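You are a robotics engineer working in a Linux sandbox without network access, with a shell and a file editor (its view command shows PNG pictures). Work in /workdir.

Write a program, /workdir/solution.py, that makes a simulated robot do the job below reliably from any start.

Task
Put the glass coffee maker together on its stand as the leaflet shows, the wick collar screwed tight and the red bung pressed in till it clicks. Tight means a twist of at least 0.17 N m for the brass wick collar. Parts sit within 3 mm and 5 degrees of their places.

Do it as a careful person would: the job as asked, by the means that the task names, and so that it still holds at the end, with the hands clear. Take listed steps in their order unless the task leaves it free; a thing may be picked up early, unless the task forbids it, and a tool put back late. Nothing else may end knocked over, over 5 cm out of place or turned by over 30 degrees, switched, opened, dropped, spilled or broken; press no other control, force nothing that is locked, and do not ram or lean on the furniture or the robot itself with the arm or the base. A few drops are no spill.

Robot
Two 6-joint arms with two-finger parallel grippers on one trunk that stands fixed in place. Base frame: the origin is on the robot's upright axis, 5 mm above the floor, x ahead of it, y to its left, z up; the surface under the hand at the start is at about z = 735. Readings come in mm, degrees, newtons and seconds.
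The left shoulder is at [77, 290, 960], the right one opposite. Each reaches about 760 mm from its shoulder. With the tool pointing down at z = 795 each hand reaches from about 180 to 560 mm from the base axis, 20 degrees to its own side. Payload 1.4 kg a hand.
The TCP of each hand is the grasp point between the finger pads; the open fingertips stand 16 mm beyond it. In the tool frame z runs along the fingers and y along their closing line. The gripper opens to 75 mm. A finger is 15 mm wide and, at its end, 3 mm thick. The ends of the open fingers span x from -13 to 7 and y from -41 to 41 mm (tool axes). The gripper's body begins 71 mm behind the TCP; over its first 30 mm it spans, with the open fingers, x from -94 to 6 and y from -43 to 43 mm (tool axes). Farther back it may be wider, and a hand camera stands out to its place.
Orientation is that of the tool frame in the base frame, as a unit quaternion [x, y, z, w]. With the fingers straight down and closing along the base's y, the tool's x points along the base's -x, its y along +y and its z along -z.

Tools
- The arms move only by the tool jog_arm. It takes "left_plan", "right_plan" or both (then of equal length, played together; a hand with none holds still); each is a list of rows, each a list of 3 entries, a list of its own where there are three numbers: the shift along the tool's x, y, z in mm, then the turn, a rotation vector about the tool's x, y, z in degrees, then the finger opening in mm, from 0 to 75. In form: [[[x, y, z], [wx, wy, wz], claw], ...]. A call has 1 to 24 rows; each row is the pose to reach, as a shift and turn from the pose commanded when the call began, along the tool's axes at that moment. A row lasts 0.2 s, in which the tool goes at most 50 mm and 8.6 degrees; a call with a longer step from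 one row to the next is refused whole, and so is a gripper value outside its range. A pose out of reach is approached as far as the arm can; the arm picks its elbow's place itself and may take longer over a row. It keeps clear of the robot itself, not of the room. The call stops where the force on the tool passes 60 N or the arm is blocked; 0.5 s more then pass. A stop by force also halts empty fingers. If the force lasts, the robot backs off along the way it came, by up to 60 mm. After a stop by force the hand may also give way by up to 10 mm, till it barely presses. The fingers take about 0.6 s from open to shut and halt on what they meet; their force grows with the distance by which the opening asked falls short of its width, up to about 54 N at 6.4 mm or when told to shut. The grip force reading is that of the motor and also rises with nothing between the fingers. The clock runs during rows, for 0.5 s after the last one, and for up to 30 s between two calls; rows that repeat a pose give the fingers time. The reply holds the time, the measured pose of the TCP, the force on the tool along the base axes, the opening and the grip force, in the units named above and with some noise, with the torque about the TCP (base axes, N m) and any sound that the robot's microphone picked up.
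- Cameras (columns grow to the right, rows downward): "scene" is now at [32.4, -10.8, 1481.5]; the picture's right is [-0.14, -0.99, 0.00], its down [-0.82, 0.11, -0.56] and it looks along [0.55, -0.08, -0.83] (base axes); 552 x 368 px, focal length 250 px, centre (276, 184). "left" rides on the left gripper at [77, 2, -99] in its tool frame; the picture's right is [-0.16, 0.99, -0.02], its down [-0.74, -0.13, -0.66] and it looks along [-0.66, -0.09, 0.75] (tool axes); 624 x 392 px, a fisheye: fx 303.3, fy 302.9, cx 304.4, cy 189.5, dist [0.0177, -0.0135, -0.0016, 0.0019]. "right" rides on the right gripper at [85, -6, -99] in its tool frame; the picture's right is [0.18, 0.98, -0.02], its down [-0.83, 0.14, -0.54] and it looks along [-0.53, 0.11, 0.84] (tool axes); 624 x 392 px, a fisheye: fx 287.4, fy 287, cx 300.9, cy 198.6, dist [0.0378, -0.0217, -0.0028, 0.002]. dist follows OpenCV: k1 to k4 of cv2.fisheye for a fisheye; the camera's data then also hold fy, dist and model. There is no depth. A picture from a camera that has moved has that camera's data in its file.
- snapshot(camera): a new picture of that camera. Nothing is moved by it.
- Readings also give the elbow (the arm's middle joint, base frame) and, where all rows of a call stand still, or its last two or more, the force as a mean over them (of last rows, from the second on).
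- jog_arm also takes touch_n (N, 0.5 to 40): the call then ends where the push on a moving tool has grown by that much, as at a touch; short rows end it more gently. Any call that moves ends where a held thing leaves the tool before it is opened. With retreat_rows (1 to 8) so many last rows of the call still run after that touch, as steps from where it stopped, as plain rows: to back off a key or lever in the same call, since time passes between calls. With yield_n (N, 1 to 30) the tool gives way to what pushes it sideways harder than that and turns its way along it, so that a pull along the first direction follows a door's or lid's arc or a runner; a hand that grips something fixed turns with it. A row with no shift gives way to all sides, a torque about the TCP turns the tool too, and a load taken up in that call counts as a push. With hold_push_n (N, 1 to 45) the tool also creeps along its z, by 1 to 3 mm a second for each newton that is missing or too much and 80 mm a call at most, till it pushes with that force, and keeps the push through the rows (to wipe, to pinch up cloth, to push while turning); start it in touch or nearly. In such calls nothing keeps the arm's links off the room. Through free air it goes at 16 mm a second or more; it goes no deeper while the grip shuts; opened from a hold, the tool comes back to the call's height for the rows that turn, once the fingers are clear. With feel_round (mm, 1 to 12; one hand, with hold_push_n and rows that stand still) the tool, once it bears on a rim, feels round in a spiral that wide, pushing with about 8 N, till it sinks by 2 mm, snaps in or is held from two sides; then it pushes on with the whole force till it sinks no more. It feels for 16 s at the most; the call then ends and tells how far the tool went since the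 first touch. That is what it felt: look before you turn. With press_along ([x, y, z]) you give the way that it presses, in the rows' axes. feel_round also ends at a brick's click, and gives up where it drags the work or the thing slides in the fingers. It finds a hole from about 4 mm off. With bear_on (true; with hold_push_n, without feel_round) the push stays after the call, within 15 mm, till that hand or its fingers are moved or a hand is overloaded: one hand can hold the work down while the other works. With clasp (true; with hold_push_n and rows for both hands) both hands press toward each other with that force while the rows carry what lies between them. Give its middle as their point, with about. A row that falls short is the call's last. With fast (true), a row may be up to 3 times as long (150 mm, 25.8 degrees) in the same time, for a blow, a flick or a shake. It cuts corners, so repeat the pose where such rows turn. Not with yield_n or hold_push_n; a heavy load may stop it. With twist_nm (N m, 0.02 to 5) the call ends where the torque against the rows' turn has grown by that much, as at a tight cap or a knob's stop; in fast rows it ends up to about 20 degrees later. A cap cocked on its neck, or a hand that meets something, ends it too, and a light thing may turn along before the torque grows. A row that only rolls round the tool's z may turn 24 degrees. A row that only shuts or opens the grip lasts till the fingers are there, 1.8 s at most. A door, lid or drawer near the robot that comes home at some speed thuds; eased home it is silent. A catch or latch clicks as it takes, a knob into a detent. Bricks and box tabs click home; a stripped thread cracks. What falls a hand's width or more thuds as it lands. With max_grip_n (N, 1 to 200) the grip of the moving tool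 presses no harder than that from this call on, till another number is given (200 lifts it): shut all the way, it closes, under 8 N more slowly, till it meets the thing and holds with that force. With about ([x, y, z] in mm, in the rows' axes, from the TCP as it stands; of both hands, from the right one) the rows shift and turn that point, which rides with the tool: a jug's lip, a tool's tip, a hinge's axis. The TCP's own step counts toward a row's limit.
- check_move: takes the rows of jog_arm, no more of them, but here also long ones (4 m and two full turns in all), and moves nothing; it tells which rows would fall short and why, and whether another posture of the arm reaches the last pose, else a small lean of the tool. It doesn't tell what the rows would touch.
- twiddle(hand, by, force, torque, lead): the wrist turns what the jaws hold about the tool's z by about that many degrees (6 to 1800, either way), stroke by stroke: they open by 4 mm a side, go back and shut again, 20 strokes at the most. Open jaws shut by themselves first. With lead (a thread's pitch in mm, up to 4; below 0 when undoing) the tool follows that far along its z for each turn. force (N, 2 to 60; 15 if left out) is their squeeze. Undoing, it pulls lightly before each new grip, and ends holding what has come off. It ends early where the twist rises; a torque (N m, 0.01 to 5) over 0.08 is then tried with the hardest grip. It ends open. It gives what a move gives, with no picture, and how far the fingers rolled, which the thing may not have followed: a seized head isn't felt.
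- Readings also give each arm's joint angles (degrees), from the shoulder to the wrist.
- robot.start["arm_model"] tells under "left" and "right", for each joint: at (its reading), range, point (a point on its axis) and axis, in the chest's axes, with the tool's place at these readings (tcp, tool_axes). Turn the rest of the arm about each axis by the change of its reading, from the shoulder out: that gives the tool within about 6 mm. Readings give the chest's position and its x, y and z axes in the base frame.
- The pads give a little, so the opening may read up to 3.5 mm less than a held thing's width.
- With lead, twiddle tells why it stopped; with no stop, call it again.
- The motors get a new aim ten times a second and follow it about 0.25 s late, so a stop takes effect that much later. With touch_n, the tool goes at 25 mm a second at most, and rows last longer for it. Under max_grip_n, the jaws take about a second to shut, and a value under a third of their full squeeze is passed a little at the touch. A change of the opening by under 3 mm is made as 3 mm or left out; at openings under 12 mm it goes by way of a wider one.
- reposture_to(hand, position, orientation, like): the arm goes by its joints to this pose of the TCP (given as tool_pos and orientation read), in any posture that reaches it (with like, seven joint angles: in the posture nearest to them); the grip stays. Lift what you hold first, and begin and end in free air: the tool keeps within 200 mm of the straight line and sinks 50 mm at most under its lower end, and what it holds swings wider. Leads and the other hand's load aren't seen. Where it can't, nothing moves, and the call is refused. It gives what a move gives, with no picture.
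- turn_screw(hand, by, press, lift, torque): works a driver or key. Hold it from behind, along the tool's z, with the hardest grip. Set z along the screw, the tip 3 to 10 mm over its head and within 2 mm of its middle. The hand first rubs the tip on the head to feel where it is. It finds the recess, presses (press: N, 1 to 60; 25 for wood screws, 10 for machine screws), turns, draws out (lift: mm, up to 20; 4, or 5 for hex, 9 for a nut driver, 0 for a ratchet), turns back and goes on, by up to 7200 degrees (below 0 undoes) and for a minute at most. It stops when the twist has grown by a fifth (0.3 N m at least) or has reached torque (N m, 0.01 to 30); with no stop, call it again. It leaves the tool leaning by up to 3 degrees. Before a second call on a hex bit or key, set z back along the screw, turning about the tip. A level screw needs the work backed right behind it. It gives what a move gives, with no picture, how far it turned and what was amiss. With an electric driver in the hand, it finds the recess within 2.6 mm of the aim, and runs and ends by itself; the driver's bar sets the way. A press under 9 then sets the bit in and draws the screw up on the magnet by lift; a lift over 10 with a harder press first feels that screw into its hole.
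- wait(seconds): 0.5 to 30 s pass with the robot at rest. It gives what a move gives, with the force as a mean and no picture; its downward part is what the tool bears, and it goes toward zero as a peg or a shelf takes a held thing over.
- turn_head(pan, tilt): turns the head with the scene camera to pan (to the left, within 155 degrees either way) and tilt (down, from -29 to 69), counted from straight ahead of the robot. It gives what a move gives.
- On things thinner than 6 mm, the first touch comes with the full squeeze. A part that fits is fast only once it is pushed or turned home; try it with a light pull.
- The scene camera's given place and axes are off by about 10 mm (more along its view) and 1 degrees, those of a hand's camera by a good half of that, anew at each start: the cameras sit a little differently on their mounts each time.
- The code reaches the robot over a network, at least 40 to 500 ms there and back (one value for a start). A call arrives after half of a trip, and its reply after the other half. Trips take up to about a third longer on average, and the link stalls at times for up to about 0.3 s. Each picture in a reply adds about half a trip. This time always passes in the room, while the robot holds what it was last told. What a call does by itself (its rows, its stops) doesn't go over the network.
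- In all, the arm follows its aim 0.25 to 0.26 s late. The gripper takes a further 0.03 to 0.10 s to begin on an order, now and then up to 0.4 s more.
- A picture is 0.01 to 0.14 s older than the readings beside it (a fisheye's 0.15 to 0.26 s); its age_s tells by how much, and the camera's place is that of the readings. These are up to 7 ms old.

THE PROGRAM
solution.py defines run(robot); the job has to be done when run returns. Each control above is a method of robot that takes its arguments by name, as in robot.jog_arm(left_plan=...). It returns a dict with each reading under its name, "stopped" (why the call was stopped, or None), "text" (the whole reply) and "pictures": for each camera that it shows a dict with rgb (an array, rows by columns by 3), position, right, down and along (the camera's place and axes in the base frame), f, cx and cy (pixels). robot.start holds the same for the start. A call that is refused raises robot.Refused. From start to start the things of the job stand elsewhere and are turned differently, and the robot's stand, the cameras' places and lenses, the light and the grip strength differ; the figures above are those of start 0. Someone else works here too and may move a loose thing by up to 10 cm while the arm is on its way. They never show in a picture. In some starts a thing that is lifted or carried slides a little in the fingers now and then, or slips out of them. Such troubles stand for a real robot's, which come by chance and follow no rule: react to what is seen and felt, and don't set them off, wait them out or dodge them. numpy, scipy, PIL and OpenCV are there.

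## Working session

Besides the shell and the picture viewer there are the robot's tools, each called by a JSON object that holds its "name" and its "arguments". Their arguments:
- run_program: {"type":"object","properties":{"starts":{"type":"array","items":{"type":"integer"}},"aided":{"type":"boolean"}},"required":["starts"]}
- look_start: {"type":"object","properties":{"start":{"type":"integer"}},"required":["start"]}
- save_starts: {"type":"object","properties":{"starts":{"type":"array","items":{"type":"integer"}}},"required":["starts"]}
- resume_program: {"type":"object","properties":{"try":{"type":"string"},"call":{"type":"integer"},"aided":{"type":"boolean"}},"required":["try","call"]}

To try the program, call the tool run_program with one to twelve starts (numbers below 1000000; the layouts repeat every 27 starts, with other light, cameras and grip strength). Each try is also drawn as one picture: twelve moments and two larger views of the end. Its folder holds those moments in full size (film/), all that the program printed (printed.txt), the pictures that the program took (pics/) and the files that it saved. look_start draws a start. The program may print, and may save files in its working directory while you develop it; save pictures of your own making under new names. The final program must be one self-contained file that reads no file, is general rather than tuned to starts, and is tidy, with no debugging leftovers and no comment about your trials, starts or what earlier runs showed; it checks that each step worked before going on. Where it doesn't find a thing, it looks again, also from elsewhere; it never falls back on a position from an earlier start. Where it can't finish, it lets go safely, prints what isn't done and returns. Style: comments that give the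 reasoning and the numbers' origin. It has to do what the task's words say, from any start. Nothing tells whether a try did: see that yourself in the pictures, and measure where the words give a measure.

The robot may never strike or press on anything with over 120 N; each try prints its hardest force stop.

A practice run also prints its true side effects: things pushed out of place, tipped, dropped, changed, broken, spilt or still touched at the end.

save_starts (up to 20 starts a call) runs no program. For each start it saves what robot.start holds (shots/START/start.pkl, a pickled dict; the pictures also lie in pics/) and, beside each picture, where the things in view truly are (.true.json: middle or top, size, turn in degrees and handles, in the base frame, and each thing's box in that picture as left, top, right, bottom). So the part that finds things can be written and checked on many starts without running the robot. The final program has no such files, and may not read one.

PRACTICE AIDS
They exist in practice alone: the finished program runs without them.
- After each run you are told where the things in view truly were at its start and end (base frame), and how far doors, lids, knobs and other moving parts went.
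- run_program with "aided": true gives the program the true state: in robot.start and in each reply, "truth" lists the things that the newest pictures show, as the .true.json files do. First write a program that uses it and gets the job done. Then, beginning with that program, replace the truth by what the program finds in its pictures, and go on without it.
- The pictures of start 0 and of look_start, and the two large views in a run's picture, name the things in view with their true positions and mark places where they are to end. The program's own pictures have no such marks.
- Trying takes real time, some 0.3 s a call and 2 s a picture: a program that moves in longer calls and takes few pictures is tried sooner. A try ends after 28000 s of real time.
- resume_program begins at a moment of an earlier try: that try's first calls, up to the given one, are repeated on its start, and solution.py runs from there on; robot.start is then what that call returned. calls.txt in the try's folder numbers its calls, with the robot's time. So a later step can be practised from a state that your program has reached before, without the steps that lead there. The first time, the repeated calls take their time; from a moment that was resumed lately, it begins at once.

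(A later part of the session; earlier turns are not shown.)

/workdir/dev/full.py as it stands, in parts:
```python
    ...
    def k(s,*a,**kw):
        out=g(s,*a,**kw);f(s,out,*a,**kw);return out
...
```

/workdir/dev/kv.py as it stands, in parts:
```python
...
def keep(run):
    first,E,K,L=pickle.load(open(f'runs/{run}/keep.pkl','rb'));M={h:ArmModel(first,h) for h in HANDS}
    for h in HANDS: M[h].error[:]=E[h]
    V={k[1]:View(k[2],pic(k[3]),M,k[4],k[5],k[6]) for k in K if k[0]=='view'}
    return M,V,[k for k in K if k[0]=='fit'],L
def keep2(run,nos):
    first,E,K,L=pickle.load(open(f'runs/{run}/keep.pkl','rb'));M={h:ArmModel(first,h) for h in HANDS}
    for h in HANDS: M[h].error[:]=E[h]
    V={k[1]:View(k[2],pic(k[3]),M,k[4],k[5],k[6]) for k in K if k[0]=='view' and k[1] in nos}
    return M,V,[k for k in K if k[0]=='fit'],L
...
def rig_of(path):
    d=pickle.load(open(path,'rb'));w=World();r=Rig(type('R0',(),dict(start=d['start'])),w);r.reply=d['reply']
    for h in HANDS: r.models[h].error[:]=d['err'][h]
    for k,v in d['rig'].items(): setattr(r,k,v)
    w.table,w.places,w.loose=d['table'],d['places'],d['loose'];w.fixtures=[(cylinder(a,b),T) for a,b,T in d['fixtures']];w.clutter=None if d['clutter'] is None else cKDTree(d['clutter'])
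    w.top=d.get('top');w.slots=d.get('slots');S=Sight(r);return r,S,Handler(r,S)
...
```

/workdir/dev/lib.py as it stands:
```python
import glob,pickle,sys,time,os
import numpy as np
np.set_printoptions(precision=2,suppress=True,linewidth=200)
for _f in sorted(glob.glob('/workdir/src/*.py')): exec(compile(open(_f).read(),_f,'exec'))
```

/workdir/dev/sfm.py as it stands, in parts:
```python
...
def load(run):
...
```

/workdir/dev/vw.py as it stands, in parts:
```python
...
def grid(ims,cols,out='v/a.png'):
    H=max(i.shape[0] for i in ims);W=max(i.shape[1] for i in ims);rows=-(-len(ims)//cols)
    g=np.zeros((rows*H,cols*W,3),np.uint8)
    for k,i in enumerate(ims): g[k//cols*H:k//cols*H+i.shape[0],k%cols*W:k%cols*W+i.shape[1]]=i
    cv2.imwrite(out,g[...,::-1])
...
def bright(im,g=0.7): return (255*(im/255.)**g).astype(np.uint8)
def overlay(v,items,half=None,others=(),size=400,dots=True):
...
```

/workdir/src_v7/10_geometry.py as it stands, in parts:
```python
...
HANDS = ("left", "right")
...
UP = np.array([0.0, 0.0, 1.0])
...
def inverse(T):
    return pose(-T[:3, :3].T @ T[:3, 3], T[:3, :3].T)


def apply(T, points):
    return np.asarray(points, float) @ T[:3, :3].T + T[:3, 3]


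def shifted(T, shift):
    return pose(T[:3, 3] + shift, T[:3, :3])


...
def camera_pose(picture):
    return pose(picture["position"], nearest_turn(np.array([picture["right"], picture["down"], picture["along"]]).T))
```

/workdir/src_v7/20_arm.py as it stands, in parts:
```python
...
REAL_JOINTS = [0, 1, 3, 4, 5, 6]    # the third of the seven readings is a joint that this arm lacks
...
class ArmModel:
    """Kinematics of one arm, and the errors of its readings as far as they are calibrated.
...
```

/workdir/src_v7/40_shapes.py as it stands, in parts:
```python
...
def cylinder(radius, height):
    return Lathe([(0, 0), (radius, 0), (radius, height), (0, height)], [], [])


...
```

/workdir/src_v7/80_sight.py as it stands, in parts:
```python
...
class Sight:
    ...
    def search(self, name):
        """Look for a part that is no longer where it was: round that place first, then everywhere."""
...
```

```bash
cd /workdir && cat dev/h.py | head -70; cat > /tmp/a.py <<'E'
exec(open('dev/kv.py').read().split("if __name")[0])
first,E,K,L=pickle.load(open(f'runs/037_start38/keep.pkl','rb'))
print(len(L));
for l in L[464:470]: print(str(l)[:1500]);print()
E
python3 /tmp/a.py; sed -n 462,472p runs/037_start38/calls.txt
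```

```text
# dev harness appended after src: recording
import pickle,time
np.set_printoptions(precision=2,suppress=True,linewidth=200)
def tpose(t): return pose(t['centre'][:2]+[t['foot_top_z'][0]],turn([0,0,t['yaw']+90]))@pose([12.1,0,0]) if 'stand' in t['name'] else pose(t['centre'][:2]+[t['foot_top_z'][0]])
class Spy:
    def __init__(s,robot): s.robot=robot;s.start=robot.start;s.Refused=robot.Refused;s.n=0;s.truth={};s.log=[];s.fresh=[];s.note(robot.start)
    def note(s,r):
        for t in r.get('truth') or []: s.truth[t['name'].split()[-1]]=t
    def __getattr__(s,name):
        def f(**k):
            r=getattr(s.robot,name)(**k);s.n+=1;s.note(r)
            if name=='snapshot': s.last=r['pictures'][k['camera']];s.fresh=[t['name'].split()[-1] for t in r.get('truth') or []]
            s.log.append((name,k,{a:b for a,b in r.items() if a not in('pictures','text')}))
            extra={a:b for a,b in r.items() if not a.startswith(('left_','right_','chest','head','text','truth','pictures','time_s','stopped in','stops so far','taken')) and 'joints allow' not in a and b is not None}
            if extra: log('   !',s.n,extra)
            return r
        return f
LOG=open('dbg.txt','w');KEEP=[]
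def log(*a): print(*a,file=LOG,flush=True)
def nameof(sh): return next((n for n,s in SHAPES.items() if s is sh),None) or '^'+nameof(sh.shape)
_fit=fit_shape;QUIET=[False]
def fit_shape(shape,start,spread,sightings,pivot=(0,0,0)):
    f=_fit(shape,start,spread,sightings,pivot)
    if not QUIET[0]:
        log('     fit %-8s'%nameof(shape),[getattr(s[0],'no',-1) for s in sightings],'d',(apply(f.T,pivot)-apply(start,pivot)).round(1),'rot',turn_of(f.T[:3,:3]@start[:3,:3].T).round(1),'share %.2f n %d'%(f.share,f.count))
        KEEP.append(('fit',nameof(shape),getattr(shape,'level',None),start,spread,pivot,f.T,[(getattr(v,'no',-1),fr,[(n,T) for s,T in o for n in SHAPES if SHAPES[n] is s]) for v,fr,o in sightings]))
    return f
_look=Rig.look
def look(s,h):
    v=_look(s,h);v.no=s.robot.n
    KEEP.append(('view',v.no,h,dict(s.robot.last,rgb=cv2.imencode('.jpg',s.robot.last['rgb'][...,::-1],[cv2.IMWRITE_JPEG_QUALITY,98,cv2.IMWRITE_JPEG_SAMPLING_FACTOR,cv2.IMWRITE_JPEG_SAMPLING_FACTOR_444])[1]),v.joints,v.widths,v.loads));return v
Rig.look=look
def trace(cls,*names):
    for n in names:
        def mk(f,n):
            def g(s,*a,**k):
                r=getattr(s,'rig',s);log(f'{r.robot.n} {r.reply["time_s"]:.0f}s >{n}',*[x.round(1) if isinstance(x,np.ndarray) and x.ndim==1 else x for x in a if not(isinstance(x,(list,np.ndarray)) and np.ndim(x)!=1) and not (isinstance(x,list) and x and isinstance(x[0],View))])
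                return f(s,*a,**k)
            return g
        if hasattr(cls,n): setattr(cls,n,mk(getattr(cls,n),n))
trace(Handler,'pick','put','release','bring','fetch','line_up','lower');trace(Sight,'search','watch')
def say(r,h,tag=''):
    T=r.tool(h);p=r.reply
    log(f"{r.robot.n} {p['time_s']:6.1f} {tag:10s} p",T[:3,3].round(1),'z',(T[:3,2]*57.3).round(1),'yaw %.1f'%hand_yaw(T),'F',p[h+'_force'],'M',p[h+'_wrist_torque'],'w',p[h+'_width'],p[h+'_grasp_force'],*(('held',r.held(h)[:3,3].round(1)) if h in r.loads else ()))
def tell(r,*names):
    for n in names:
        t=r.robot.truth.get(n)
        if t: log('      truth',n,'' if n in r.robot.fresh else '(old)',t['centre'],'yaw',t['yaw'],'tilt',t['tilt'],t['foot_top_z'])
def state(r):
    w=r.world
    return dict(start=r.first,err={h:r.models[h].error for h in HANDS},rig={k:getattr(r,k) for k in 'motors aim aim_unsure play drag bias opening loads span heard barred'.split()},reply={k:v for k,v in r.reply.items() if k!='pictures'},
      top=w.top,table=w.table,slots=w.slots,places=w.places,loose=w.loose,fixtures=[(s.radius,s.height,T) for s,T in w.fixtures],clutter=None if w.clutter is None else np.array(w.clutter.data),truth=r.robot.truth,n=r.robot.n)
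def mark(r,tag): pickle.dump(state(r),open(f'state_{tag}.pkl','wb'));log('== mark',tag,'call',r.robot.n);log('   time',r.reply['time_s'])
def restore(robot,path):
    d=pickle.load(open(path,'rb'));w=World();r=Rig(type('R0',(),dict(start=d['start'])),w);r.robot=robot;r.first=d['start'];r.reply=d['reply']
    for h in HANDS: r.models[h].error[:]=d['err'][h]
    for k,v in d['rig'].items(): setattr(r,k,v)
    w.table,w.places,w.loose=d['table'],d['places'],d['loose'];w.fixtures=[(cylinder(a,b),T) for a,b,T in d['fixtures']];w.clutter=None if d['clutter'] is None else cKDTree(d['clutter'])
    w.top=d['top'] if 'top' in d else pickle.load(open('/workdir/dev/top11.pkl','rb'))
    w.slots=d.get('slots') or {n:w.places[n] for n in RACK_POSTS if n in w.places}
    robot.truth=d['truth'];robot.n=d['n'];return r
def begin(robot,path=None):
    spy=Spy(robot)
    if path: r=restore(spy,path)
    else: r=Rig(spy,World());r.first=robot.start
    return r
def finish(r): pickle.dump((r.first,{h:r.models[h].error for h in HANDS},KEEP,r.robot.log),open('keep.pkl','wb'))
509
('jog_arm', {'left_plan': [[[0.0, 0.0, 0.0], [0.0, 0.0, 0.0], 27.0], [[0.0, 0.0, 0.0], [0.0, 0.0, 0.0], 27.0], [[0.0, 0.0, 0.0], [0.0, 0.0, 0.0], 27.0], [[0.0, 0.0, 0.0], [0.0, 0.0, 0.0], 27.0]]}, {'stopped': None, 'time_s': 792.8, 'left_tool_pos': [263.7, 455.7, 1027.8], 'left_orientation': [0.052, 0.968, -0.015, 0.244], 'left_force': [0.1, -0.6, -0.7], 'left_mean force': [-0.07, -0.36, -0.36], 'left_wrist_torque': [0.0, -0.03, 0.02], 'left_width': 27.3, 'left_grasp_force': 0.1, 'left_joint angles': [-44.4, -13.7, 0.0, 106.3, 68.6, 68.4, -47.0], 'left_elbow': [30.2, 270.0, 1216.9], 'right_tool_pos': [258.5, -458.8, 1025.9], 'right_orientation': [-0.064, 0.972, 0.002, 0.228], 'right_force': [-0.7, -0.3, 0.9], 'right_mean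 force': [1.14, -0.76, 1.05], 'right_wrist_torque': [-0.04, 0.02, -0.05], 'right_width': 65.8, 'right_grasp_force': 0.1, 'right_joint angles': [-44.1, -13.6, 0.0, 106.4, 69.1, 70.6, -48.5], 'right_elbow': [30.0, -271.1, 1217.0], "left joints allow a turn about the tool's z of": [70.0, -180.0], 'chest position': [0.1, -0.1, 960.2], 'chest axes': [[1.0, 0.0, 0.0], [0.0, 1.0, 0.0], [0.0, 0.0, 1.0]], 'head pan, tilt': [-4.3, 57.2], 'truth': [{'name': 'coffee maker stand', 'centre': [492.0, 55.0, 781.0], 'size': [116.0, 170.0, 90.0], 'yaw': -80.0, 'tilt': 0, 'foot_top_z': [736.0, 826.0]}, {'name': 'copper spirit burner', 'centre': [503.0, 57.0, 769.0], 'size': [52.0, 52.0, 38.0], 'yaw': -172.0, 'tilt': 0, 'foot_top_z': [750.0, 788.0]}, {'name': 'glass globe', 'cent

('jog_arm', {'left_plan': [[[-13.265271732596943, -0.7346426458984752, 2.38112942876694], [0.625771949264026, 0.4294958955410196, 0.4938320321536159], 27.0], [[-45.71142423548122, -5.697780618781962, 10.173729582126725], [2.0172839816631205, 1.4458140716106869, 1.714213541690915], 27.0], [[-76.60786827784318, -15.005714056757768, 20.01599130806119], [3.1943730381918405, 2.3705720320538113, 2.9089913305121193], 27.0], [[-105.4723465322495, -28.385826966892637, 31.283064725100076], [4.196048595975594, 3.199409823484905, 4.075513795311447], 27.0], [[-131.9312017859536, -45.472388530540115, 43.45039407552315], [5.055295589447182, 3.9320694548644135, 5.212134344916228], 27.0], [[-155.72027456522937, -65.86175765736908, 56.09310050337399], [5.800189954018905, 4.5712465259350035, 6.318540330658959], 27.0], [[-176.60445939279032, -89.07525545728487, 68.83654322978964], [6.4525961248883545, 5.119815221776055, 7.392261654144016], 27.0], [[-194.52203241382415, -114.7463517651247, 81.43855511664708], [7.033833924837415, 5.5843213194448635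, 8.436485408728608], 27.0], [[-209.41103029891804, -142.49910735895156, 93.69280297317698], [7.560543071876138, 5.970284731669505, 9.45267400080312], 27.0], [[-221.2014636010931, -171.8694108301986, 105.39510948042334], [8.044942019917398, 6.28206946120128, 10.438702452171096], 27.0], [[-229.92903586746286, -202.56557046585021, 116.44381715525367], [8.499846504731764, 6.5258959727173265, 11.397846460164672], 27.0], [[-235.6112003903097, -234.22213797696

('wait', {'seconds': 0.5}, {'stopped': None, 'time_s': 797.9, 'left_tool_pos': [497.6, 50.4, 996.6], 'left_orientation': [0.21, 0.958, -0.069, 0.182], 'left_force': [-2.4, 1.8, -0.7], 'left_mean force': [-2.2, 1.24, -0.86], 'left_wrist_torque': [0.02, 0.0, -0.03], 'left_width': 27.3, 'left_grasp_force': 0.0, 'left_joint angles': [28.8, 51.3, 0.0, 26.6, 79.7, 88.3, 4.3], 'left_elbow': [257.9, 191.0, 1125.0], 'right_tool_pos': [258.5, -458.8, 1025.9], 'right_orientation': [-0.064, 0.972, 0.002, 0.228], 'right_force': [0.8, -0.4, 0.5], 'right_mean force': [1.08, -0.74, 1.23], 'right_wrist_torque': [0.0, -0.01, 0.02], 'right_width': 65.8, 'right_grasp_force': 0.1, 'right_joint angles': [-44.1, -13.6, 0.0, 106.4, 69.1, 70.6, -48.5], 'right_elbow': [30.0, -271.1, 1217.0], 'chest position': [0.1, -0.1, 960.2], 'chest axes': [[1.0, 0.0, 0.0], [0.0, 1.0, 0.0], [0.0, 0.0, 1.0]], 'head pan, tilt': [-4.3, 57.2], 'truth': [{'name': 'coffee maker stand', 'centre': [492.0, 55.0, 781.0], 'size': [116.0, 170.0, 90.0], 'yaw': -80.0, 'tilt': 0, 'foot_top_z': [736.0, 826.0]}, {'name': 'copper spirit burner', 'centre': [503.0, 57.0, 769.0], 'size': [52.0, 52.0, 38.0], 'yaw': -172.0, 'tilt': 0, 'foot_top_z': [750.0, 788.0]}, {'name': 'glass globe', 'centre': [503.0, 57.0, 875.0], 'size': [88.0, 83.0, 125.0], 'yaw': -128.0, 'tilt': 0, 'foot_top_z':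 [812.0, 937.0]}, {'name': 'glass funnel', 'centre': [575.0, -273.0, 847.0], 'size': [74.0, 74.0, 192.0], 'yaw': -84.0, 'tilt': 0, 'foot_top_z': [751.0, 

('snapshot', {'camera': 'left'}, {'stopped': None, 'taken': '', 'truth': [{'name': 'coffee maker stand', 'centre': [492.0, 55.0, 781.0], 'size': [116.0, 170.0, 90.0], 'yaw': -80.0, 'tilt': 0, 'foot_top_z': [736.0, 826.0]}, {'name': 'copper spirit burner', 'centre': [503.0, 57.0, 769.0], 'size': [52.0, 52.0, 38.0], 'yaw': -172.0, 'tilt': 0, 'foot_top_z': [750.0, 788.0]}, {'name': 'glass globe', 'centre': [503.0, 57.0, 875.0], 'size': [88.0, 83.0, 125.0], 'yaw': -128.0, 'tilt': 0, 'foot_top_z': [812.0, 937.0]}, {'name': 'glass funnel', 'centre': [575.0, -273.0, 847.0], 'size': [74.0, 74.0, 192.0], 'yaw': -84.0, 'tilt': 0, 'foot_top_z': [751.0, 943.0]}, {'name': 'blue filter rod', 'centre': [566.0, -184.0, 802.0], 'size': [22.0, 22.0, 98.0], 'yaw': -84.0, 'tilt': 0, 'foot_top_z': [753.0, 851.0]}, {'name': 'black funnel lid', 'centre': [365.0, -148.0, 754.0], 'size': [76.0, 76.0, 35.0], 'yaw': -121.0, 'tilt': 0, 'foot_top_z': [736.0, 771.0]}, {'name': 'brass wick collar', 'centre': [503.0, 57.0, 791.0], 'size': [30.0, 30.0, 22.0], 'yaw': 16.0, 'tilt': 0, 'foot_top_z': [780.0, 802.0]}, {'name': 'red rubber bung', 'centre': [503.0, 56.0, 937.0], 'size': [44.0, 44.0, 27.0], 'yaw': -91.0, 'tilt': 0, 'foot_top_z': [923.0, 950.0]}, {'name': 'leaflet', 'centre': [713.0, 292.0, 869.0], 'size': [420.0, 193.0, 265.0], 'yaw': -90.0, 'tilt': 0, 'foot_top_z': [736.0, 1001.0]}]})

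('jog_arm', {'left_plan': [[[0.9537651098391962, 12.57798931443358, -4.9703464522957574], [-0.14769333862350514, 0.008257583795038471, -0.33479951235265804], 27.0], [[5.250023038551149, 43.52865609804152, -17.779672295227783], [-0.5113727363369519, -0.002822660507795646, -1.1814409636607908], 27.0], [[12.317718152674047, 73.77513595723588, -31.167869495545006], [-0.8740010073574025, -0.062101050168637, -2.04780382090827], 27.0], [[22.150810431414016, 102.98031100463459, -45.02641112046467], [-1.2408804685062755, -0.17316005178042346, -2.9323540694894983], 27.0], [[34.752627848423344, 130.91416835708662, -59.28349475682137], [-1.6195687518898345, -0.3398789164043252, -3.8370074569773753], 27.0], [[50.09333312812839, 157.28431972933743, -73.82629566454898], [-2.0180107918473493, -0.5660825994399238, -4.76227178705837], 27.0], [[68.12581388106662, 181.80081435200316, -88.52757271651899], [-2.4455604060628406, -0.8557192644978832, -5.709174507419235], 27.0], [[88.75650757784751, 204.14186358326947, -103.22091086580474], [-2.912615361238744, -1.2124025807800667, -6.677907026313204], 27.0], [[111.92464079860588, 224.04084045293934, -117.75364011448414], [-3.432857590636291, -1.6408193692184516, -7.671679105194587], 27.0], [[137.41653735220973, 241.1221920752643, -131.8634664833188], [-4.019617255856508, -2.143341553923509, -8.688776114003554], 27.0], [[165.05478798478202, 255.0916057599581, -145.30112728331233], [-4.690745635809378, -2.7233406065303516, -9.73123598095572], 27.0], [

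('wait', {'seconds': 0.5}, {'stopped': None, 'time_s': 803.2, 'left_tool_pos': [268.1, 456.4, 1029.6], 'left_orientation': [0.053, 0.969, -0.015, 0.242], 'left_force': [1.3, 0.8, 0.8], 'left_mean force': [1.17, 0.49, 0.74], 'left_wrist_torque': [-0.02, 0.06, 0.04], 'left_width': 27.3, 'left_grasp_force': 0.1, 'left_joint angles': [-43.7, -12.7, 0.0, 105.1, 68.7, 68.7, -46.3], 'left_elbow': [33.2, 273.9, 1218.1], 'right_tool_pos': [258.5, -458.8, 1025.8], 'right_orientation': [-0.064, 0.972, 0.002, 0.228], 'right_force': [0.3, -0.2, 0.9], 'right_mean force': [0.92, -0.89, 1.02], 'right_wrist_torque': [-0.04, 0.01, -0.05], 'right_width': 65.8, 'right_grasp_force': 0.1, 'right_joint angles': [-44.1, -13.6, 0.0, 106.4, 69.1, 70.6, -48.5], 'right_elbow': [30.0, -271.1, 1217.0], 'chest position': [0.1, -0.1, 960.2], 'chest axes': [[1.0, 0.0, 0.0], [0.0, 1.0, 0.0], [0.0, 0.0, 1.0]], 'head pan, tilt': [-4.3, 57.2], 'truth': [{'name': 'coffee maker stand', 'centre': [492.0, 55.0, 781.0], 'size': [116.0, 170.0, 90.0], 'yaw': -80.0, 'tilt': 0, 'foot_top_z': [736.0, 826.0]}, {'name': 'copper spirit burner', 'centre': [503.0, 57.0, 769.0], 'size': [52.0, 52.0, 38.0], 'yaw': -172.0, 'tilt': 0, 'foot_top_z': [750.0, 788.0]}, {'name': 'glass globe', 'centre': [503.0, 57.0, 875.0], 'size': [88.0, 83.0, 125.0], 'yaw': -128.0, 'tilt': 0, 'foot_top_z': [812.0, 937.0]}, {'name': 'glass funnel', 'centre': [575.0, -273.0, 847.0], 'size': [74.0, 74.0, 192.0], 'yaw': -84.0, 'tilt': 0, 'foot_top_z': [

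462 783.2 s jog_arm
463 785.3 s jog_arm
464 789.6 s jog_arm
465 792.8 s jog_arm
466 796.8 s jog_arm
467 797.9 s wait
468 798.0 s snapshot
469 802.2 s jog_arm
470 803.2 s wait
471 803.3 s snapshot
472 804.4 s wait
```

```bash
cd /workdir && cat > /tmp/a.py <<'E'
exec(open('dev/kv.py').read().split("if __name")[0])
np.set_printoptions(suppress=True,linewidth=200)
R=[]
for p in sorted(glob.glob('runs/*/pnp.pkl')):
    run=p.split('/')[1];first,E,K,L=pickle.load(open(f'runs/{run}/keep.pkl','rb'));M={h:ArmModel(first,h) for h in HANDS}
    P={k[1]:k[3] for k in K if k[0]=='view'}
    for o in pickle.load(open(p,'rb'))[22:]:
        if o['n']<=40: continue
        e=np.linalg.norm(apply(o['T'],[0,0,180])-apply(o['T0'],[0,0,180]));no,h=o['no'],o['h']
        if L[no-3][0]!='jog_arm': continue
        a,b=np.array(L[no-3][2][h+'_tool_pos']),np.array(L[no-2][2][h+'_tool_pos']);c=(camera_pose(P[no])@inverse(M[h].mount))[:3,3]
        nxt=next((l for l in L[no:] if l[0]!='snapshot'),None);d=np.array(nxt[2][h+'_tool_pos'])-b if nxt and h+'_plan' not in nxt[1] else None
        R.append((o['q'][2],e,np.linalg.norm(b-a),np.linalg.norm(c-b)))
        if o['q'][2]<37 or e>6 or np.linalg.norm(c-b)>1.5: print(run,no,h[0],o['q'].round().astype(int),'e %.1f'%e,'dp',(o['T']-o['T0'])[:3,3].round().astype(int),'jog-wait',(a-b).round(1),'snap-wait',(c-b).round(1),'next',None if d is None else d.round(1),P[no].get('age_s'))
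R=np.array(R);print(np.corrcoef(R.T).round(2))
E
python3 /tmp/a.py
```

```text
033_start0 430 r [17 28 74 44 86 -2] e 0.9 dp [ 0  0 -1] jog-wait [-0.4  0.6  2.3] snap-wait [ 0.3 -2.  -0.4] next None 0.185
033_start0 558 l [ 19  47  31  59  30 -44] e 1.9 dp [0 2 0] jog-wait [-0.3 -0.1  0.4] snap-wait [-0.1 -0.3 -0.4] next [0. 0. 0.] 0.184
033_start10 472 r [33 53 26 76 89 -2] e 0.4 dp [0 0 0] jog-wait [-0.4  0.5 -0.4] snap-wait [-0.3  0.1  0.1] next None 0.195
033_start10 483 r [32 51 31 73 88 -2] e 0.5 dp [-1  0  0] jog-wait [ 0.   0.  -0.1] snap-wait [-0.   0.  -0.1] next None 0.172
033_start10 558 l [ 16  40  42  73  26 -69] e 6.1 dp [-2 -5 -1] jog-wait [-0.1  0.   0.2] snap-wait [-0.2 -0.3 -0.3] next [0. 0. 0.] 0.186
033_start12 448 r [30 51 30 73 90 -1] e 2.0 dp [-1  1 -1] jog-wait [ 0.  -0.1 -0.3] snap-wait [-0.2  0.1 -0.1] next None 0.21
033_start12 539 l [ 17  27  66  41  33 -38] e 19.0 dp [-15  13   3] jog-wait [ 0.3  0.4 -0.3] snap-wait [ 0.  -0.1 -0.3] next [0. 0. 0.] 0.182
033_start12 581 l [ 13  24  69  45  31 -43] e 7.4 dp [ 1 -6  5] jog-wait [-0.2  0.  -0.9] snap-wait [ 0.1  0.  -0.4] next [0. 0. 0.] 0.154
033_start13 433 l [27 48 33 85 92  0] e 0.9 dp [ 0 -1  0] jog-wait [-0.1 -0.2 -0.3] snap-wait [ 0.4 -0.   0.3] next None 0.215
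033_start3 434 l [33 52 27 76 91  3] e 7.0 dp [ 3 -2 -5] jog-wait [-0.4 -0.4  4.5] snap-wait [-0.1 -0.3 -0. ] next None 0.188
033_start5 520 l [ 18  56  35  77  23 -74] e 6.3 dp [-1  6 -3] jog-wait [ 0.5  0.9 -0.3] snap-wait [ 0.1 -0.2  0. ] next [0. 0. 0.] 0.244
033_start5 595 l [ 22  53  40  66  24 -64] e 7.6 dp [ 1  6 -4] jog-wait [ 0.2  0.1 -0.4] snap-wait [ 0.3 -0.2 -0.1] next [0. 0. 0.] 0.244
033_start9 302 r [ 29  61  36  77  65 -78] e 4.5 dp [-2 -2 -2] jog-wait [-0.2 -0.1 -0.3] snap-wait [-0.1  0.5  0.4] next [-0.1  0.   0. ] 0.166
033_start9 481 l [32 53 24 77 88 -2] e 1.2 dp [-1  0 -1] jog-wait [-0.4 -0.5 -0.3] snap-wait [ 0.  -0.2 -0.1] next None 0.186
035_start34 478 r [27 51 27 80 92  2] e 8.0 dp [ 6 -2 -5] jog-wait [0.  0.2 0.5] snap-wait [ 0.1 -0.2 -0.1] next None 0.162
035_start34 557 l [ 16  56  31  76  22 -74] e 2.7 dp [-2 -1  2] jog-wait [ 0.1  0.2 -0.5] snap-wait [-0.1 -0.  -0. ] next None 0.253
035_start36 412 l [33 52 26 75 89 -2] e 0.8 dp [ 0  0 -1] jog-wait [-0.5 -0.4 -0.4] snap-wait [ 0.1  0.1 -0.1] next None 0.189
037_start27 560 l [ 28  49  30  50  36 -33] e 6.0 dp [-3  4  5] jog-wait [ 0.   0.  -0.2] snap-wait [ 0.2 -0.1 -0.1] next [0. 0. 0.] 0.24
037_start28 465 l [ 28  44  59  28  34 -38] e 6.5 dp [ 4 -1 -5] jog-wait [-0.5 -0.2  0.4] snap-wait [-0.2  0.   0.1] next [0. 0. 0.] 0.197
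037_start28 563 l [ 20  44  34  61  28 -49] e 2.1 dp [-1 -1  2] jog-wait [-0.2 -0.3  0.5] snap-wait [ 0.1 -0.2  0. ] next [0. 0. 0.] 0.195
037_start29 421 r [23 50 32 73 89 -1] e 1.0 dp [-1  1  0] jog-wait [-0.5 -0.4  0.7] snap-wait [ 0.3 -0.4  0.3] next None 0.246
037_start29 439 r [23 52 27 76 89 -1] e 0.4 dp [0 1 0] jog-wait [-0.3  0.2  0.1] snap-wait [-0.2 -0.3  0.2] next None 0.251
037_start30 92 l [ 10  54  31  81 110  52] e 6.5 dp [ 2 -3 -5] jog-wait [0. 0. 0.] snap-wait [-0.   0.1  0.5] next None 0.244
037_start30 423 l [32 54 24 77 91  3] e 8.3 dp [ 4 -2 -7] jog-wait [ 0.   0.  -0.2] snap-wait [-0.2  0.   0.1] next None 0.234
037_start32 480 l [ 19  59  31  78  23 -73] e 11.9 dp [  2   8 -11] jog-wait [-0.4  0.   0.7] snap-wait [-0.1 -0.1 -0.2] next [0. 0. 0.] 0.237
037_start32 548 l [ 22  59  30  71  24 -64] e 14.9 dp [  4  11 -12] jog-wait [-0.1 -0.1 -0.2] snap-wait [ 0.1 -0.2  0.1] next [0. 0. 0.] 0.243
037_start33 401 l [33 49 34 65 90  3] e 1.4 dp [ 0 -1 -1] jog-wait [ 0.2  0.2 -0.3] snap-wait [-0.  -0.1 -0.1] next None 0.235
037_start35 433 l [ 20  55  35  73  21 -72] e 8.0 dp [-4  5  5] jog-wait [ 0.  -0.1 -0.2] snap-wait [-0.  -0.2 -0.1] next [0. 0. 0.] 0.216
037_start37 441 r [33 49 35 71 89 -2] e 1.2 dp [-1  1  1] jog-wait [ 0.2 -0.3 -0.2] snap-wait [ 0.2  0.1 -0. ] next None 0.2
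037_start37 461 r [33 51 30 74 89 -2] e 0.9 dp [-1  0  1] jog-wait [-0.1  0.  -0.2] snap-wait [-0.1  0.1  0.6] next None 0.205
037_start37 542 r [12 29 97 10 89 -2] e 2.3 dp [ 0 -1 -1] jog-wait [-0.1  1.1 -0.5] snap-wait [-0.5  2.7  0.3] next None 0.195
037_start37 546 r [33  3 88 24 89 -2] e 4.1 dp [-3  2 -1] jog-wait [ 0.2 -0.5 -0.4] snap-wait [ 1.4 -1.6  0.3] next None 0.21
037_start37 553 l [ 17  43  35  77  26 -69] e 9.6 dp [-2 -9 -2] jog-wait [ 0.2  0.2 -0.2] snap-wait [0.  0.3 0.2] next [0. 0. 0.] 0.206
037_start38 468 l [29 51 27 79 88  4] e 10.7 dp [-2  8  0] jog-wait [ 0.1  0.  -0.3] snap-wait [ 0.1 -0.3  0.2] next None 0.189
[[ 1.   -0.16 -0.23  0.03]
 [-0.16  1.    0.11 -0.01]
 [-0.23  0.11  1.    0.07]
 [ 0.03 -0.01  0.07  1.  ]]
```

```bash
cd /workdir && cat > /tmp/a.py <<'E'
exec(open('dev/kv.py').read().split("if __name")[0])
np.set_printoptions(suppress=True,linewidth=200)
for p in sorted(glob.glob('runs/03[3-7]*/keep.pkl')):
    run=p.split('/')[1];first,E,K,L=pickle.load(open(p,'rb'))
    for i,l in enumerate(L):
        if 'snap' in str(l[2].get('heard')):
            h='left' if 'left_plan' in l[1] else 'right';q=np.array(L[i-1][2][h+'_joint angles'])[REAL_JOINTS]
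            print(run,h[0],q.round(),'pitch %.0f'%(180-q[1:4].sum()),L[i-1][2][h+'_force'],l[2][h+'_force'],l[2][h+'_tool_pos'],[k for k in l[1] if 'plan' not in k]);break
E
python3 /tmp/a.py; grep -h "     p " runs/033_start2/dbg.txt runs/037_start33/dbg.txt
```

```text
033_start0 r [17. 29. 80. 38. 86. -2.] pitch 34 [1.4, 0.8, 8.7] [1.4, 0.9, 8.9] [528.0, -143.7, 942.0] []
033_start10 r [33. 31. 77. 35. 89. -2.] pitch 37 [3.8, 1.4, 7.7] [-0.9, -1.6, 7.3] [493.3, -18.4, 946.9] []
033_start12 r [30. 48. 44. 64. 90. -2.] pitch 24 [-4.6, -2.6, 23.8] [3.8, 1.0, 30.2] [513.5, -42.6, 949.9] []
033_start13 l [26. 43. 48. 74. 92.  1.] pitch 15 [-5.5, 2.5, 14.3] [2.3, -1.2, 19.9] [480.7, 101.2, 964.3] []
033_start2 r [23. 44. 51. 59. 89. -1.] pitch 26 [0.6, -0.4, 28.3] [-9.8, -3.8, 31.0] [536.4, -97.5, 946.9] ['hold_push_n', 'press_along']
033_start3 l [32. 36. 67. 44. 91.  3.] pitch 32 [-6.9, 4.3, 4.6] [4.8, -3.2, 11.0] [498.8, 23.0, 946.2] []
033_start31 r [34. 44. 50. 60. 89. -2.] pitch 26 [-0.8, -0.6, 21.8] [2.2, 2.3, 25.3] [488.0, -8.2, 953.1] []
033_start5 r [25. 43. 52. 69. 90. -6.] pitch 16 [-2.6, -1.1, 29.5] [-8.9, -3.2, 32.8] [490.8, -101.6, 948.8] []
033_start8 r [24. 43. 49. 70. 90. -1.] pitch 18 [-5.0, -2.9, 16.4] [-0.7, -0.8, 21.5] [499.2, -109.2, 960.0] []
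033_start9 l [33. 49. 39. 67. 89. -2.] pitch 26 [-6.6, 3.0, 12.5] [2.3, -0.7, 18.2] [498.9, 13.4, 967.1] []
035_start31 r [34. 44. 50. 60. 89. -2.] pitch 26 [-2.2, -1.0, 21.4] [-0.9, -0.6, 23.3] [487.1, -6.4, 952.5] []
035_start34 r [28. 44. 48. 68. 93.  2.] pitch 20 [2.7, 0.6, 30.3] [0.7, 0.4, 32.8] [498.6, -80.6, 962.5] []
035_start36 l [33. 49. 40. 66. 89. -2.] pitch 25 [-3.3, 1.7, 23.6] [2.1, -0.5, 29.0] [497.7, 13.6, 957.3] []
037_start27 r [17. 44. 49. 65. 86. -2.] pitch 22 [-6.0, -1.5, 9.3] [4.2, 0.6, 17.4] [531.2, -139.9, 957.5] []
037_start28 r [19. 42. 53. 68. 92. -5.] pitch 18 [-0.6, 0.7, 32.0] [-0.4, 1.0, 35.0] [511.0, -152.5, 955.4] []
037_start29 r [23. 49. 42. 66. 89. -1.] pitch 23 [-0.6, -0.6, 27.6] [-0.7, 0.2, 31.0] [537.4, -98.4, 948.4] []
037_start30 l [32. 46. 44. 65. 90.  3.] pitch 24 [-4.9, 3.5, 17.4] [1.6, -0.6, 23.0] [494.3, 26.7, 959.2] []
037_start32 r [25. 42. 51. 69. 91. -5.] pitch 18 [-1.1, -0.4, 13.3] [-1.2, -0.2, 19.7] [494.0, -100.3, 958.1] []
037_start33 l [33. 48. 44. 57. 90.  3.] pitch 30 [-6.9, 4.0, 24.2] [-0.9, 0.5, 34.6] [517.9, 0.9, 952.7] ['hold_push_n', 'press_along']
037_start35 r [24. 43. 50. 69. 91. -1.] pitch 18 [0.0, -1.1, 22.9] [0.0, 0.3, 25.6] [498.7, -107.2, 957.6] []
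037_start37 r [33. 48. 44. 65. 88. -2.] pitch 23 [-1.1, -1.4, 27.7] [-0.6, -0.1, 32.7] [493.8, -18.2, 946.1] []
     p 0 [534.3 -96.1 960.8] [-9.5, -3.6, -4.0] [] | true [539.0, -95.0] foot 920.0 tilt 0
     p 0 [535.6 -96.3 960.1] [3.3, 0.6, 2.4] [] | true [540.0, -95.0] foot 920.0 tilt 0
     p -5.0 [534.9 -96.7 958.7] [-3.1, -1.3, 2.6] [] | true [540.0, -95.0] foot 920.0 tilt 0
     p -9.0 [535.  -97.  957.9] [1.3, 0.1, 8.7] [] | true [540.0, -95.0] foot 920.0 tilt 0
     p -13.0 [534.3 -97.3 957.1] [3.3, 0.6, 12.4] [] | true [540.0, -95.0] foot 920.0 tilt 0
     p -17.0 [532.7 -97.  955.6] [-2.1, -0.3, 14.2] [] | true [540.0, -95.0] foot 920.0 tilt 0
     p -21.0 [532.1 -97.8 953.7] [0.7, -0.2, 19.3] [] | true [540.0, -95.0] foot 920.0 tilt 0
     p -25.0 [530.9 -97.4 951.9] [0.0, 0.2, 23.1] [] | true [540.0, -95.0] foot 920.0 tilt 0
     p -29.0 [530.1 -97.2 946.3] [1.0, 0.4, 25.9] [] | true [540.0, -95.0] foot 920.0 tilt 0
     p -33.0 [530.  -97.6 945.2] [0.6, -0.4, 28.3] [] | true [539.0, -95.0] foot 920.0 tilt 0
     p -37.0 [529.9 -98.1 942.5] [-9.8, -3.8, 31.0] ['hold_push_n', 'press_along'] | true [540.0, -95.0] foot 919.0 tilt 0
     p 0 [536.  -96.  958.1] [-10.6, -3.0, -1.7] [] | true [541.0, -95.0] foot 919.0 tilt 0
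     p 0 [535.9 -96.  958.6] [-2.4, -1.2, -0.2] [] | true [541.0, -95.0] foot 919.0 tilt 0
     p 0 [534.9 -96.4 972.3] [-5.8, -2.6, -2.5] [] | true [541.0, -95.0] foot 919.0 tilt 0
     p 0 [534.8 -96.5 971.8] [-2.7, -0.9, -2.5] [] | true [541.0, -95.0] foot 919.0 tilt 0
     p 0 [514.6   4.6 965.4] [2.8, -1.3, 1.0] [] | true [526.0, 1.0] foot 924.0 tilt 0
     p 0 [515.7   4.2 964.3] [10.1, -7.0, 4.1] [] | true [526.0, 1.0] foot 924.0 tilt 0
     p -5.0 [515.3   5.  962.4] [6.8, -4.3, 6.1] [] | true [525.0, 1.0] foot 924.0 tilt 0
     p -9.0 [514.6   5.3 961.1] [1.3, -0.6, 6.5] [] | true [525.0, 2.0] foot 924.0 tilt 0
     p -13.0 [513.4   5.1 959.5] [-5.7, 3.8, 8.1] [] | true [525.0, 2.0] foot 924.0 tilt 0
     p -17.0 [512.6   5.  958.4] [-0.2, -0.1, 14.4] [] | true [525.0, 2.0] foot 924.0 tilt 0
     p -21.0 [512.8   5.8 956.9] [-3.4, 1.7, 17.4] [] | true [525.0, 2.0] foot 924.0 tilt 0
     p -25.0 [511.8   6.8 953.9] [-4.3, 3.6, 20.3] [] | true [525.0, 2.0] foot 924.0 tilt 0
     p -29.0 [511.2   6.5 947.5] [-4.5, 3.8, 22.9] [] | true [525.0, 2.0] foot 924.0 tilt 0
     p -33.0 [510.9   6.5 946.4] [-6.9, 4.0, 24.2] [] | true [525.0, 2.0] foot 924.0 tilt 0
     p -37.0 [511.1   6.4 943.7] [-0.9, 0.5, 34.6] ['hold_push_n', 'press_along'] | true [525.0, 1.0] foot 923.0 tilt 0
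     p 0 [515.7   4.2 961.8] [-4.4, 3.1, 0.9] [] | true [526.0, 1.0] foot 923.0 tilt 0
     p 0 [514.4   3.9 962. ] [-5.7, 3.3, -2.0] [] | true [526.0, 1.0] foot 923.0 tilt 0
     p 0 [512.8   7.5 975. ] [8.7, -6.1, 4.4] [] | true [526.0, 1.0] foot 923.0 tilt 0
     p 0 [513.5   9.2 974.4] [-5.7, 2.0, -1.9] [] | true [526.0, 1.0] foot 923.0 tilt 0
```

```bash
cd /workdir && cat dev/sv.py dev/vw.py; grep -n -A28 ">assemble funnel" runs/037_start29/dbg.txt | head -90; grep -n -A12 ">assemble rod" runs/037_start27/dbg.txt | head -40
```

```text
# python3 dev/sv.py RUN view view ... : all fits in which these views take part
exec(open('dev/kv.py').read().split("if __name")[0])
nos=[int(a) for a in sys.argv[2:]];M,V,F,L=keep2(sys.argv[1],nos);ims=[]
for no in nos:
    last={f[1]:f for f in F if any(s[0]==no for s in f[7])}
    for n,f in last.items():
        _,n,level,start,spread,pivot,T,S=f;sh=SHAPES[n.strip('^')];sh2=Upper(sh,level) if level else sh
        if level: sh2.radius=sh.radius
        for k,fr,o in S:
            if k==no: ims.append(lab(overlay(V[no],[(sh2,fr@T)],1.6*sh.radius*300/np.linalg.norm(apply(fr@T,[0,0,sh.height])-V[no].T[:3,3]) if level and n!='^stand' else None,[(SHAPES[a],b) for a,b in o],320),f'{n} v{no}'))
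grid(ims,4)
exec(open('/workdir/dev/lib.py').read())
def tpose(t): return pose(t['centre'][:2]+[t['foot_top_z'][0]],turn([0,0,t['yaw']+90]))@pose([12.1,0,0]) if 'stand' in t['name'] else pose(t['centre'][:2]+[t['foot_top_z'][0]])
def loads(run):
    st,L,truth=pickle.load(open(f'{run}/survey.pkl','rb'));M={h:ArmModel(st,h) for h in HANDS}
    return st,M,[View(l['name'],l['picture'],M,l['joints'],l['widths']) for l in L],truth
def grid(ims,cols,out='v/a.png'):
    H=max(i.shape[0] for i in ims);W=max(i.shape[1] for i in ims);rows=-(-len(ims)//cols)
    g=np.zeros((rows*H,cols*W,3),np.uint8)
    for k,i in enumerate(ims): g[k//cols*H:k//cols*H+i.shape[0],k%cols*W:k%cols*W+i.shape[1]]=i
    cv2.imwrite(out,g[...,::-1])
def lab(im,t):
    im=np.ascontiguousarray(im);cv2.putText(im,str(t),(4,14),0,0.5,(255,255,0),1);return im
def bright(im,g=0.7): return (255*(im/255.)**g).astype(np.uint8)
def overlay(v,items,half=None,others=(),size=400,dots=True):
    shape,T=items[0];c=v.pixels(apply(T,[0,0,shape.height/2]))
    if half is None: half=1.25*max(shape.radius*1.2,shape.height/2)*300/np.linalg.norm(T[:3,3]-v.T[:3,3])
    sc=size/2/half
    A=np.array([[-sc,0,size/2+sc*c[0]],[0,-sc,size/2+sc*c[1]]]) if v.name!='scene' else np.array([[sc,0,size/2-sc*c[0]],[0,sc,size/2-sc*c[1]]])
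    im=bright(cv2.warpAffine(v.rgb,A,(size,size),flags=cv2.INTER_CUBIC)).copy()
    for k,(shape,T) in enumerate(items if dots else []):
        P,_=visible_edges(v,shape,T,list(others)+[it for j,it in enumerate(items) if j!=k])
        for p in v.pixels(apply(T,P))@A[:,:2].T+A[:,2]: cv2.circle(im,tuple(np.round(p*16).astype(int)),14,(0,255,0) if k==0 else (0,255,255),-1,cv2.LINE_AA,4)
    return im
I4=np.eye(4)
def calibrated(s):
    run=glob.glob(f'runs/01[45]_start{s}')[0];st,M,V,truth=loads(run);E,X=pickle.load(open(f'{run}/cal.pkl','rb'))
    for h in HANDS: M[h].error[:]=E[h]
    for v in V: v.place();v.mask_gripper()
    return st,M,V,truth,X
def offline(s):
    run=glob.glob(f'runs/01[45]_start{s}')[0];st,L,truth=pickle.load(open(f'{run}/survey.pkl','rb'))
    r=Rig(type('R0',(),dict(start=st)),World());V=[View(l['name'],l['picture'],r.models,l['joints'],l['widths']) for l in L]
    return r,Sight(r),V,truth
def align(A,B):
    a,b=A.mean(0),B.mean(0);c=((A-a)[:,0]+1j*(A-a)[:,1]).conj()@((B-b)[:,0]+1j*(B-b)[:,1]);R=turn([0,0,np.degrees(np.angle(c))]);return pose(b-R@a,R)
280:439 801s >assemble funnel
281-439 801s >fetch funnel [534.2 -95.  842.9]
282-440 806s >pick funnel Plan(score=34.0, hand='right', pitch=70)
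283-442 812s >review right [ 491.1 -387.3  899.3]
284-442 812s >close_on right funnel -11.43798096871299
285-     fit funnel   [444] d [ 2.4 -0.7  0.4] rot [-0.4 -0.1  0. ] share 0.55 n 332
286-     fit funnel   [448] d [ 0.5 -0.6  1. ] rot [-0.1 -0.7  0. ] share 0.62 n 408
287-   closed True 72.5 | true [497.0, -387.0] foot 748.0 tilt 0
288-     lift F 0.0 [-0.2 -0.  -3.6] z 902 ang 0.6
289-     lift F 0.7 [-0.8  0.6 -3.4] z 902 ang 0.5
290-     lift F 1.4 [-0.4  0.8 -1.5] z 905 ang 0.4
291-     lift F 1.7 [ 4.2 -0.5  9.3] z 934 ang 1.8
292-     lift F 0.7 [-1.5 -0.2 -5.7] z 948 ang 0.7
293-     lift F 1.7 [-0.9  0.3 -2.2] z 950 ang 0.6
294-     lift F 2.1 [ 1.5 -0.2  1.7] z 972 ang 0.3
295-     lift F 1.8 [1.4 0.1 0.6] z 992 ang 0.3
296-     lift F 1.7 [ 0.3  0.3 -0.2] z 1012 ang 0.2
297-     lift F 1.7 [ 0.5 -0.1  0.1] z 1019 ang 0.1
298-461 839s >measure_grip right
299-     fit funnel   [463] d [ 0.5 -0.2 -0.3] rot [-0.1  0.3  0.2] share 0.15 n 424
300-     fit funnel   [463] d [-5.9 -0.2 -5.8] rot [-0.1 -0.2  0.3] share 0.14 n 393
301-   grip False [ 498.  -390.1  863.8] lean 0.9 | true [494.0, -386.0] foot 832.0 tilt 1
302-463 840s >insert right
303-463 840s >bring right [534.2 -95.  842.9]
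304-464 847s >measure_grip right
305-     fit funnel   [466] d [-2.  -0.2 -0.4] rot [-0.1  0.9  0.3] share 0.19 n 414
306-     fit funnel   [466] d [-1.1 -0.3 -1.4] rot [ 0.1  4.6 -0.1] share 0.23 n 446
307-   grip False [530.  -94.5 961.2] lean 0.6 | true [521.0, -101.0] foot 926.0 tilt 5
308-466 848s >review right [534.2 -95.  842.9]
--
332:482 878s >assemble funnel
333-482 878s >fetch funnel [534.2 -95.  842.9]
334-482 878s >insert right
335-482 878s >bring right [534.2 -95.  842.9]
336-483 884s >measure_grip right
337-     fit funnel   [485] d [-0.4 -0.7 -0.1] rot [-0.1  0.2  0.2] share 0.14 n 397
338-     fit funnel   [485] d [-7.5 -0.6 -2.9] rot [-0.1  0.7  0.1] share 0.15 n 352
339-   grip False [529.6 -96.5 961.3] lean 0.5 | true [522.0, -99.0] foot 925.0 tilt 2
340-485 886s >review right [534.2 -95.  842.9]
341-485 886s >enter right 23.39292038236868
342-486 888s >watch left
343-492 901s >line_up right 23.39292038236868 3.0
344-     fit ^bung    [489] d [ 0.4  1.4 -0.2] rot [ 0.  0. -0.] share 0.41 n 137
345-     fit ^bung    [492] d [ 5.9 -0.1 -0.3] rot [0. 0. 0.] share 0.48 n 141
346-     fit ^bung    [494] d [0. 0. 0.] rot [0. 0. 0.] share 0.00 n 0
347-     fit funnel   [489, 492] d [-1.6 -0.4 -0.1] rot [-0.4  0.8  0. ] share 0.17 n 478
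348-TROUBLE 494 Trouble('cannot see the funnel over the bung') line_up < enter < insert < assemble < <lambda>
349-      truth stand  [530.0, -102.0, 778.0] yaw -57.0 tilt 0 [733.0, 823.0]
350-      truth burner  [541.0, -95.0, 766.0] yaw 138.0 tilt 0 [747.0, 785.0]
351-      truth globe  [543.0, -94.0, 873.0] yaw -152.0 tilt 3 [808.0, 938.0]
352-      truth funnel  [523.0, -98.0, 1014.0] yaw -53.0 tilt 3 [916.0, 1113.0]
353-      truth rod  [508.0, -298.0, 799.0] yaw -97.0 tilt 0 [750.0, 848.0]
354-      truth lid  [401.0, -305.0, 750.0] yaw -112.0 tilt 0 [733.0, 768.0]
355-      truth collar  [541.0, -95.0, 788.0] yaw -12.0 tilt 0 [777.0, 799.0]
356-      truth bung  [546.0, -93.0, 934.0] yaw -119.0 tilt 3 [919.0, 949.0]
357-      truth leaflet  [795.0, 66.0, 865.0] yaw -96.0 tilt 0 [733.0, 998.0]
358-== mark trouble2 call 494
359-   time 902.3
360-494 902s >recover cannot see the funnel over the bung
--
364:501 916s >assemble funnel
365-501 916s >fetch funnel [534.2 -95.  842.9]
366-501 916s >insert right
367-501 916s >bring right [534.2 -95.  842.9]
368-502 922s >measure_grip right
369-     fit funnel   [504] d [-0.4 -0.  -0.3] rot [-0.1  0.2  0.2] share 0.09 n 416
370-     fit funnel   [504] d [-7.9  0.1 -4.5] rot [-0.   2.6  0.1] share 0.13 n 352
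371-   grip False [531.4 -96.  958.2] lean 0.7 | true [525.0, -98.0] foot 920.0 tilt 1
372-504 923s >review right [534.2 -95.  842.9]
373-504 923s >enter right 23.39292038236868
374-505 926s >watch left
375-511 938s >line_up right 23.39292038236868 3.0
376-     fit ^bung    [508] d [-1.1 -2.9  2.4] rot [0. 0. 0.] share 0.34 n 137
377-     fit ^bung    [511] d [-1.1  0.   1.3] rot [ 0.  0. -0.] share 0.34 n 164
378-     fit ^bung    [513] d [0. 0. 0.] rot [0. 0. 0.] share 0.00 n 0
379-     fit funnel   [508, 511] d [-1.8 -4.6 -0.2] rot [-0.6 -0.7  0. ] share 0.27 n 461
380-TROUBLE 513 Trouble('cannot see the funnel over the bung') line_up < enter < insert < assemble < <lambda>
381-      truth stand  [530.0, -102.0, 778.0] yaw -57.0 tilt 0 [733.0, 823.0]
382-      truth burner  [541.0, -95.0, 766.0] yaw 138.0 tilt 0 [747.0, 785.0]
383-      truth globe  [545.0, -93.0, 874.0] yaw -151.0 tilt 5 [807.0, 941.0]
384-      truth funnel  [525.0, -98.0, 1008.0] yaw -52.0 tilt 2 [910.0, 1105.0]
385-      truth rod  [508.0, -298.0, 799.0] yaw -97.0 tilt 0 [750.0, 848.0]
386-      truth lid  [401.0, -305.0, 750.0] yaw -112.0 tilt 0 [733.0, 768.0]
387-      truth collar  [541.0, -95.0, 788.0] yaw -12.0 tilt 0 [777.0, 799.0]
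388-      truth bung  [550.0, -92.0, 935.0] yaw -118.0 tilt 5 [919.0, 951.0]
389-      truth leaflet  [795.0, 66.0, 865.0] yaw -96.0 tilt 0 [733.0, 998.0]
390-== mark trouble3 call 513
391-   time 939.6
392-513 940s >recover cannot see the funnel over the bung
--
356:533 881s >assemble rod
357-533 881s >fetch rod [ 535.1 -136.8  930.9]
358-534 886s >pick rod Plan(score=34.0, hand='right', pitch=44)
359-536 893s >review right [ 580.2 -276.   843.8]
360-536 893s >close_on right rod 2.6533294670971586
361-     fit rod      [538] d [-1.8 -0.2  0.6] rot [ 0.   0.3 -0. ] share 0.90 n 105
362-     fit rod      [541] d [-0.7  0.4 -0.2] rot [-0.1 -0.1  0. ] share 0.85 n 117
363-   closed True 13.0 | true [582.0, -273.0] foot 752.0 tilt 0
364-     lift F 0.0 [-0.2  0.6 -2.6] z 846 ang 0.3
365-     lift F 0.5 [ 1.2  0.5 -1.1] z 849 ang 0.2
366-     lift F 0.7 [ 1.1 -0.7  0.1] z 869 ang 0.2
367-     lift F 0.7 [2.5 0.  1.9] z 891 ang 0.6
368-547 906s >measure_grip right
```

```bash
cd /workdir && cat > /tmp/a.py <<'E'
exec(open('dev/kv.py').read().split("if __name")[0])
ims=[]
for run,nos in (('037_start27',[538]),('037_start29',[463])):
    M,V,F,L=keep2(run,nos);r,S,H=rig_of(f'runs/{run}/state_step6.pkl')
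    for n in nos:
        ims.append(bright(V[n].rgb[::-1,::-1]))
import re
for run in ('037_start27','037_start28','037_start30','037_start33'):
    t=open(f'runs/{run}/dbg.txt').read()
    no=int(re.search(r'>measure_grip \w+\n\s+fit funnel\s+\[(\d+)',t).group(1));no2=int(re.search(r'>measure_grip \w+\n\s+fit rod\s+\[(\d+)',t).group(1))
    M,V,F,L=keep2(run,[no,no2]);r,S,H=rig_of(f'runs/{run}/state_step6.pkl')
    sh,T=r.world.fixtures[0];a=overlay(V[no],[(cylinder(15,2),shifted(T,113*UP))],45,size=312,dots=False)
    sh,T=r.world.fixtures[1];b=overlay(V[no2],[(cylinder(15,2),shifted(T,44*UP))],45,size=312,dots=False)
    ims.append(np.hstack([a,b]))
grid(ims,2)
E
python3 /tmp/a.py
```

```text
(no output)
```

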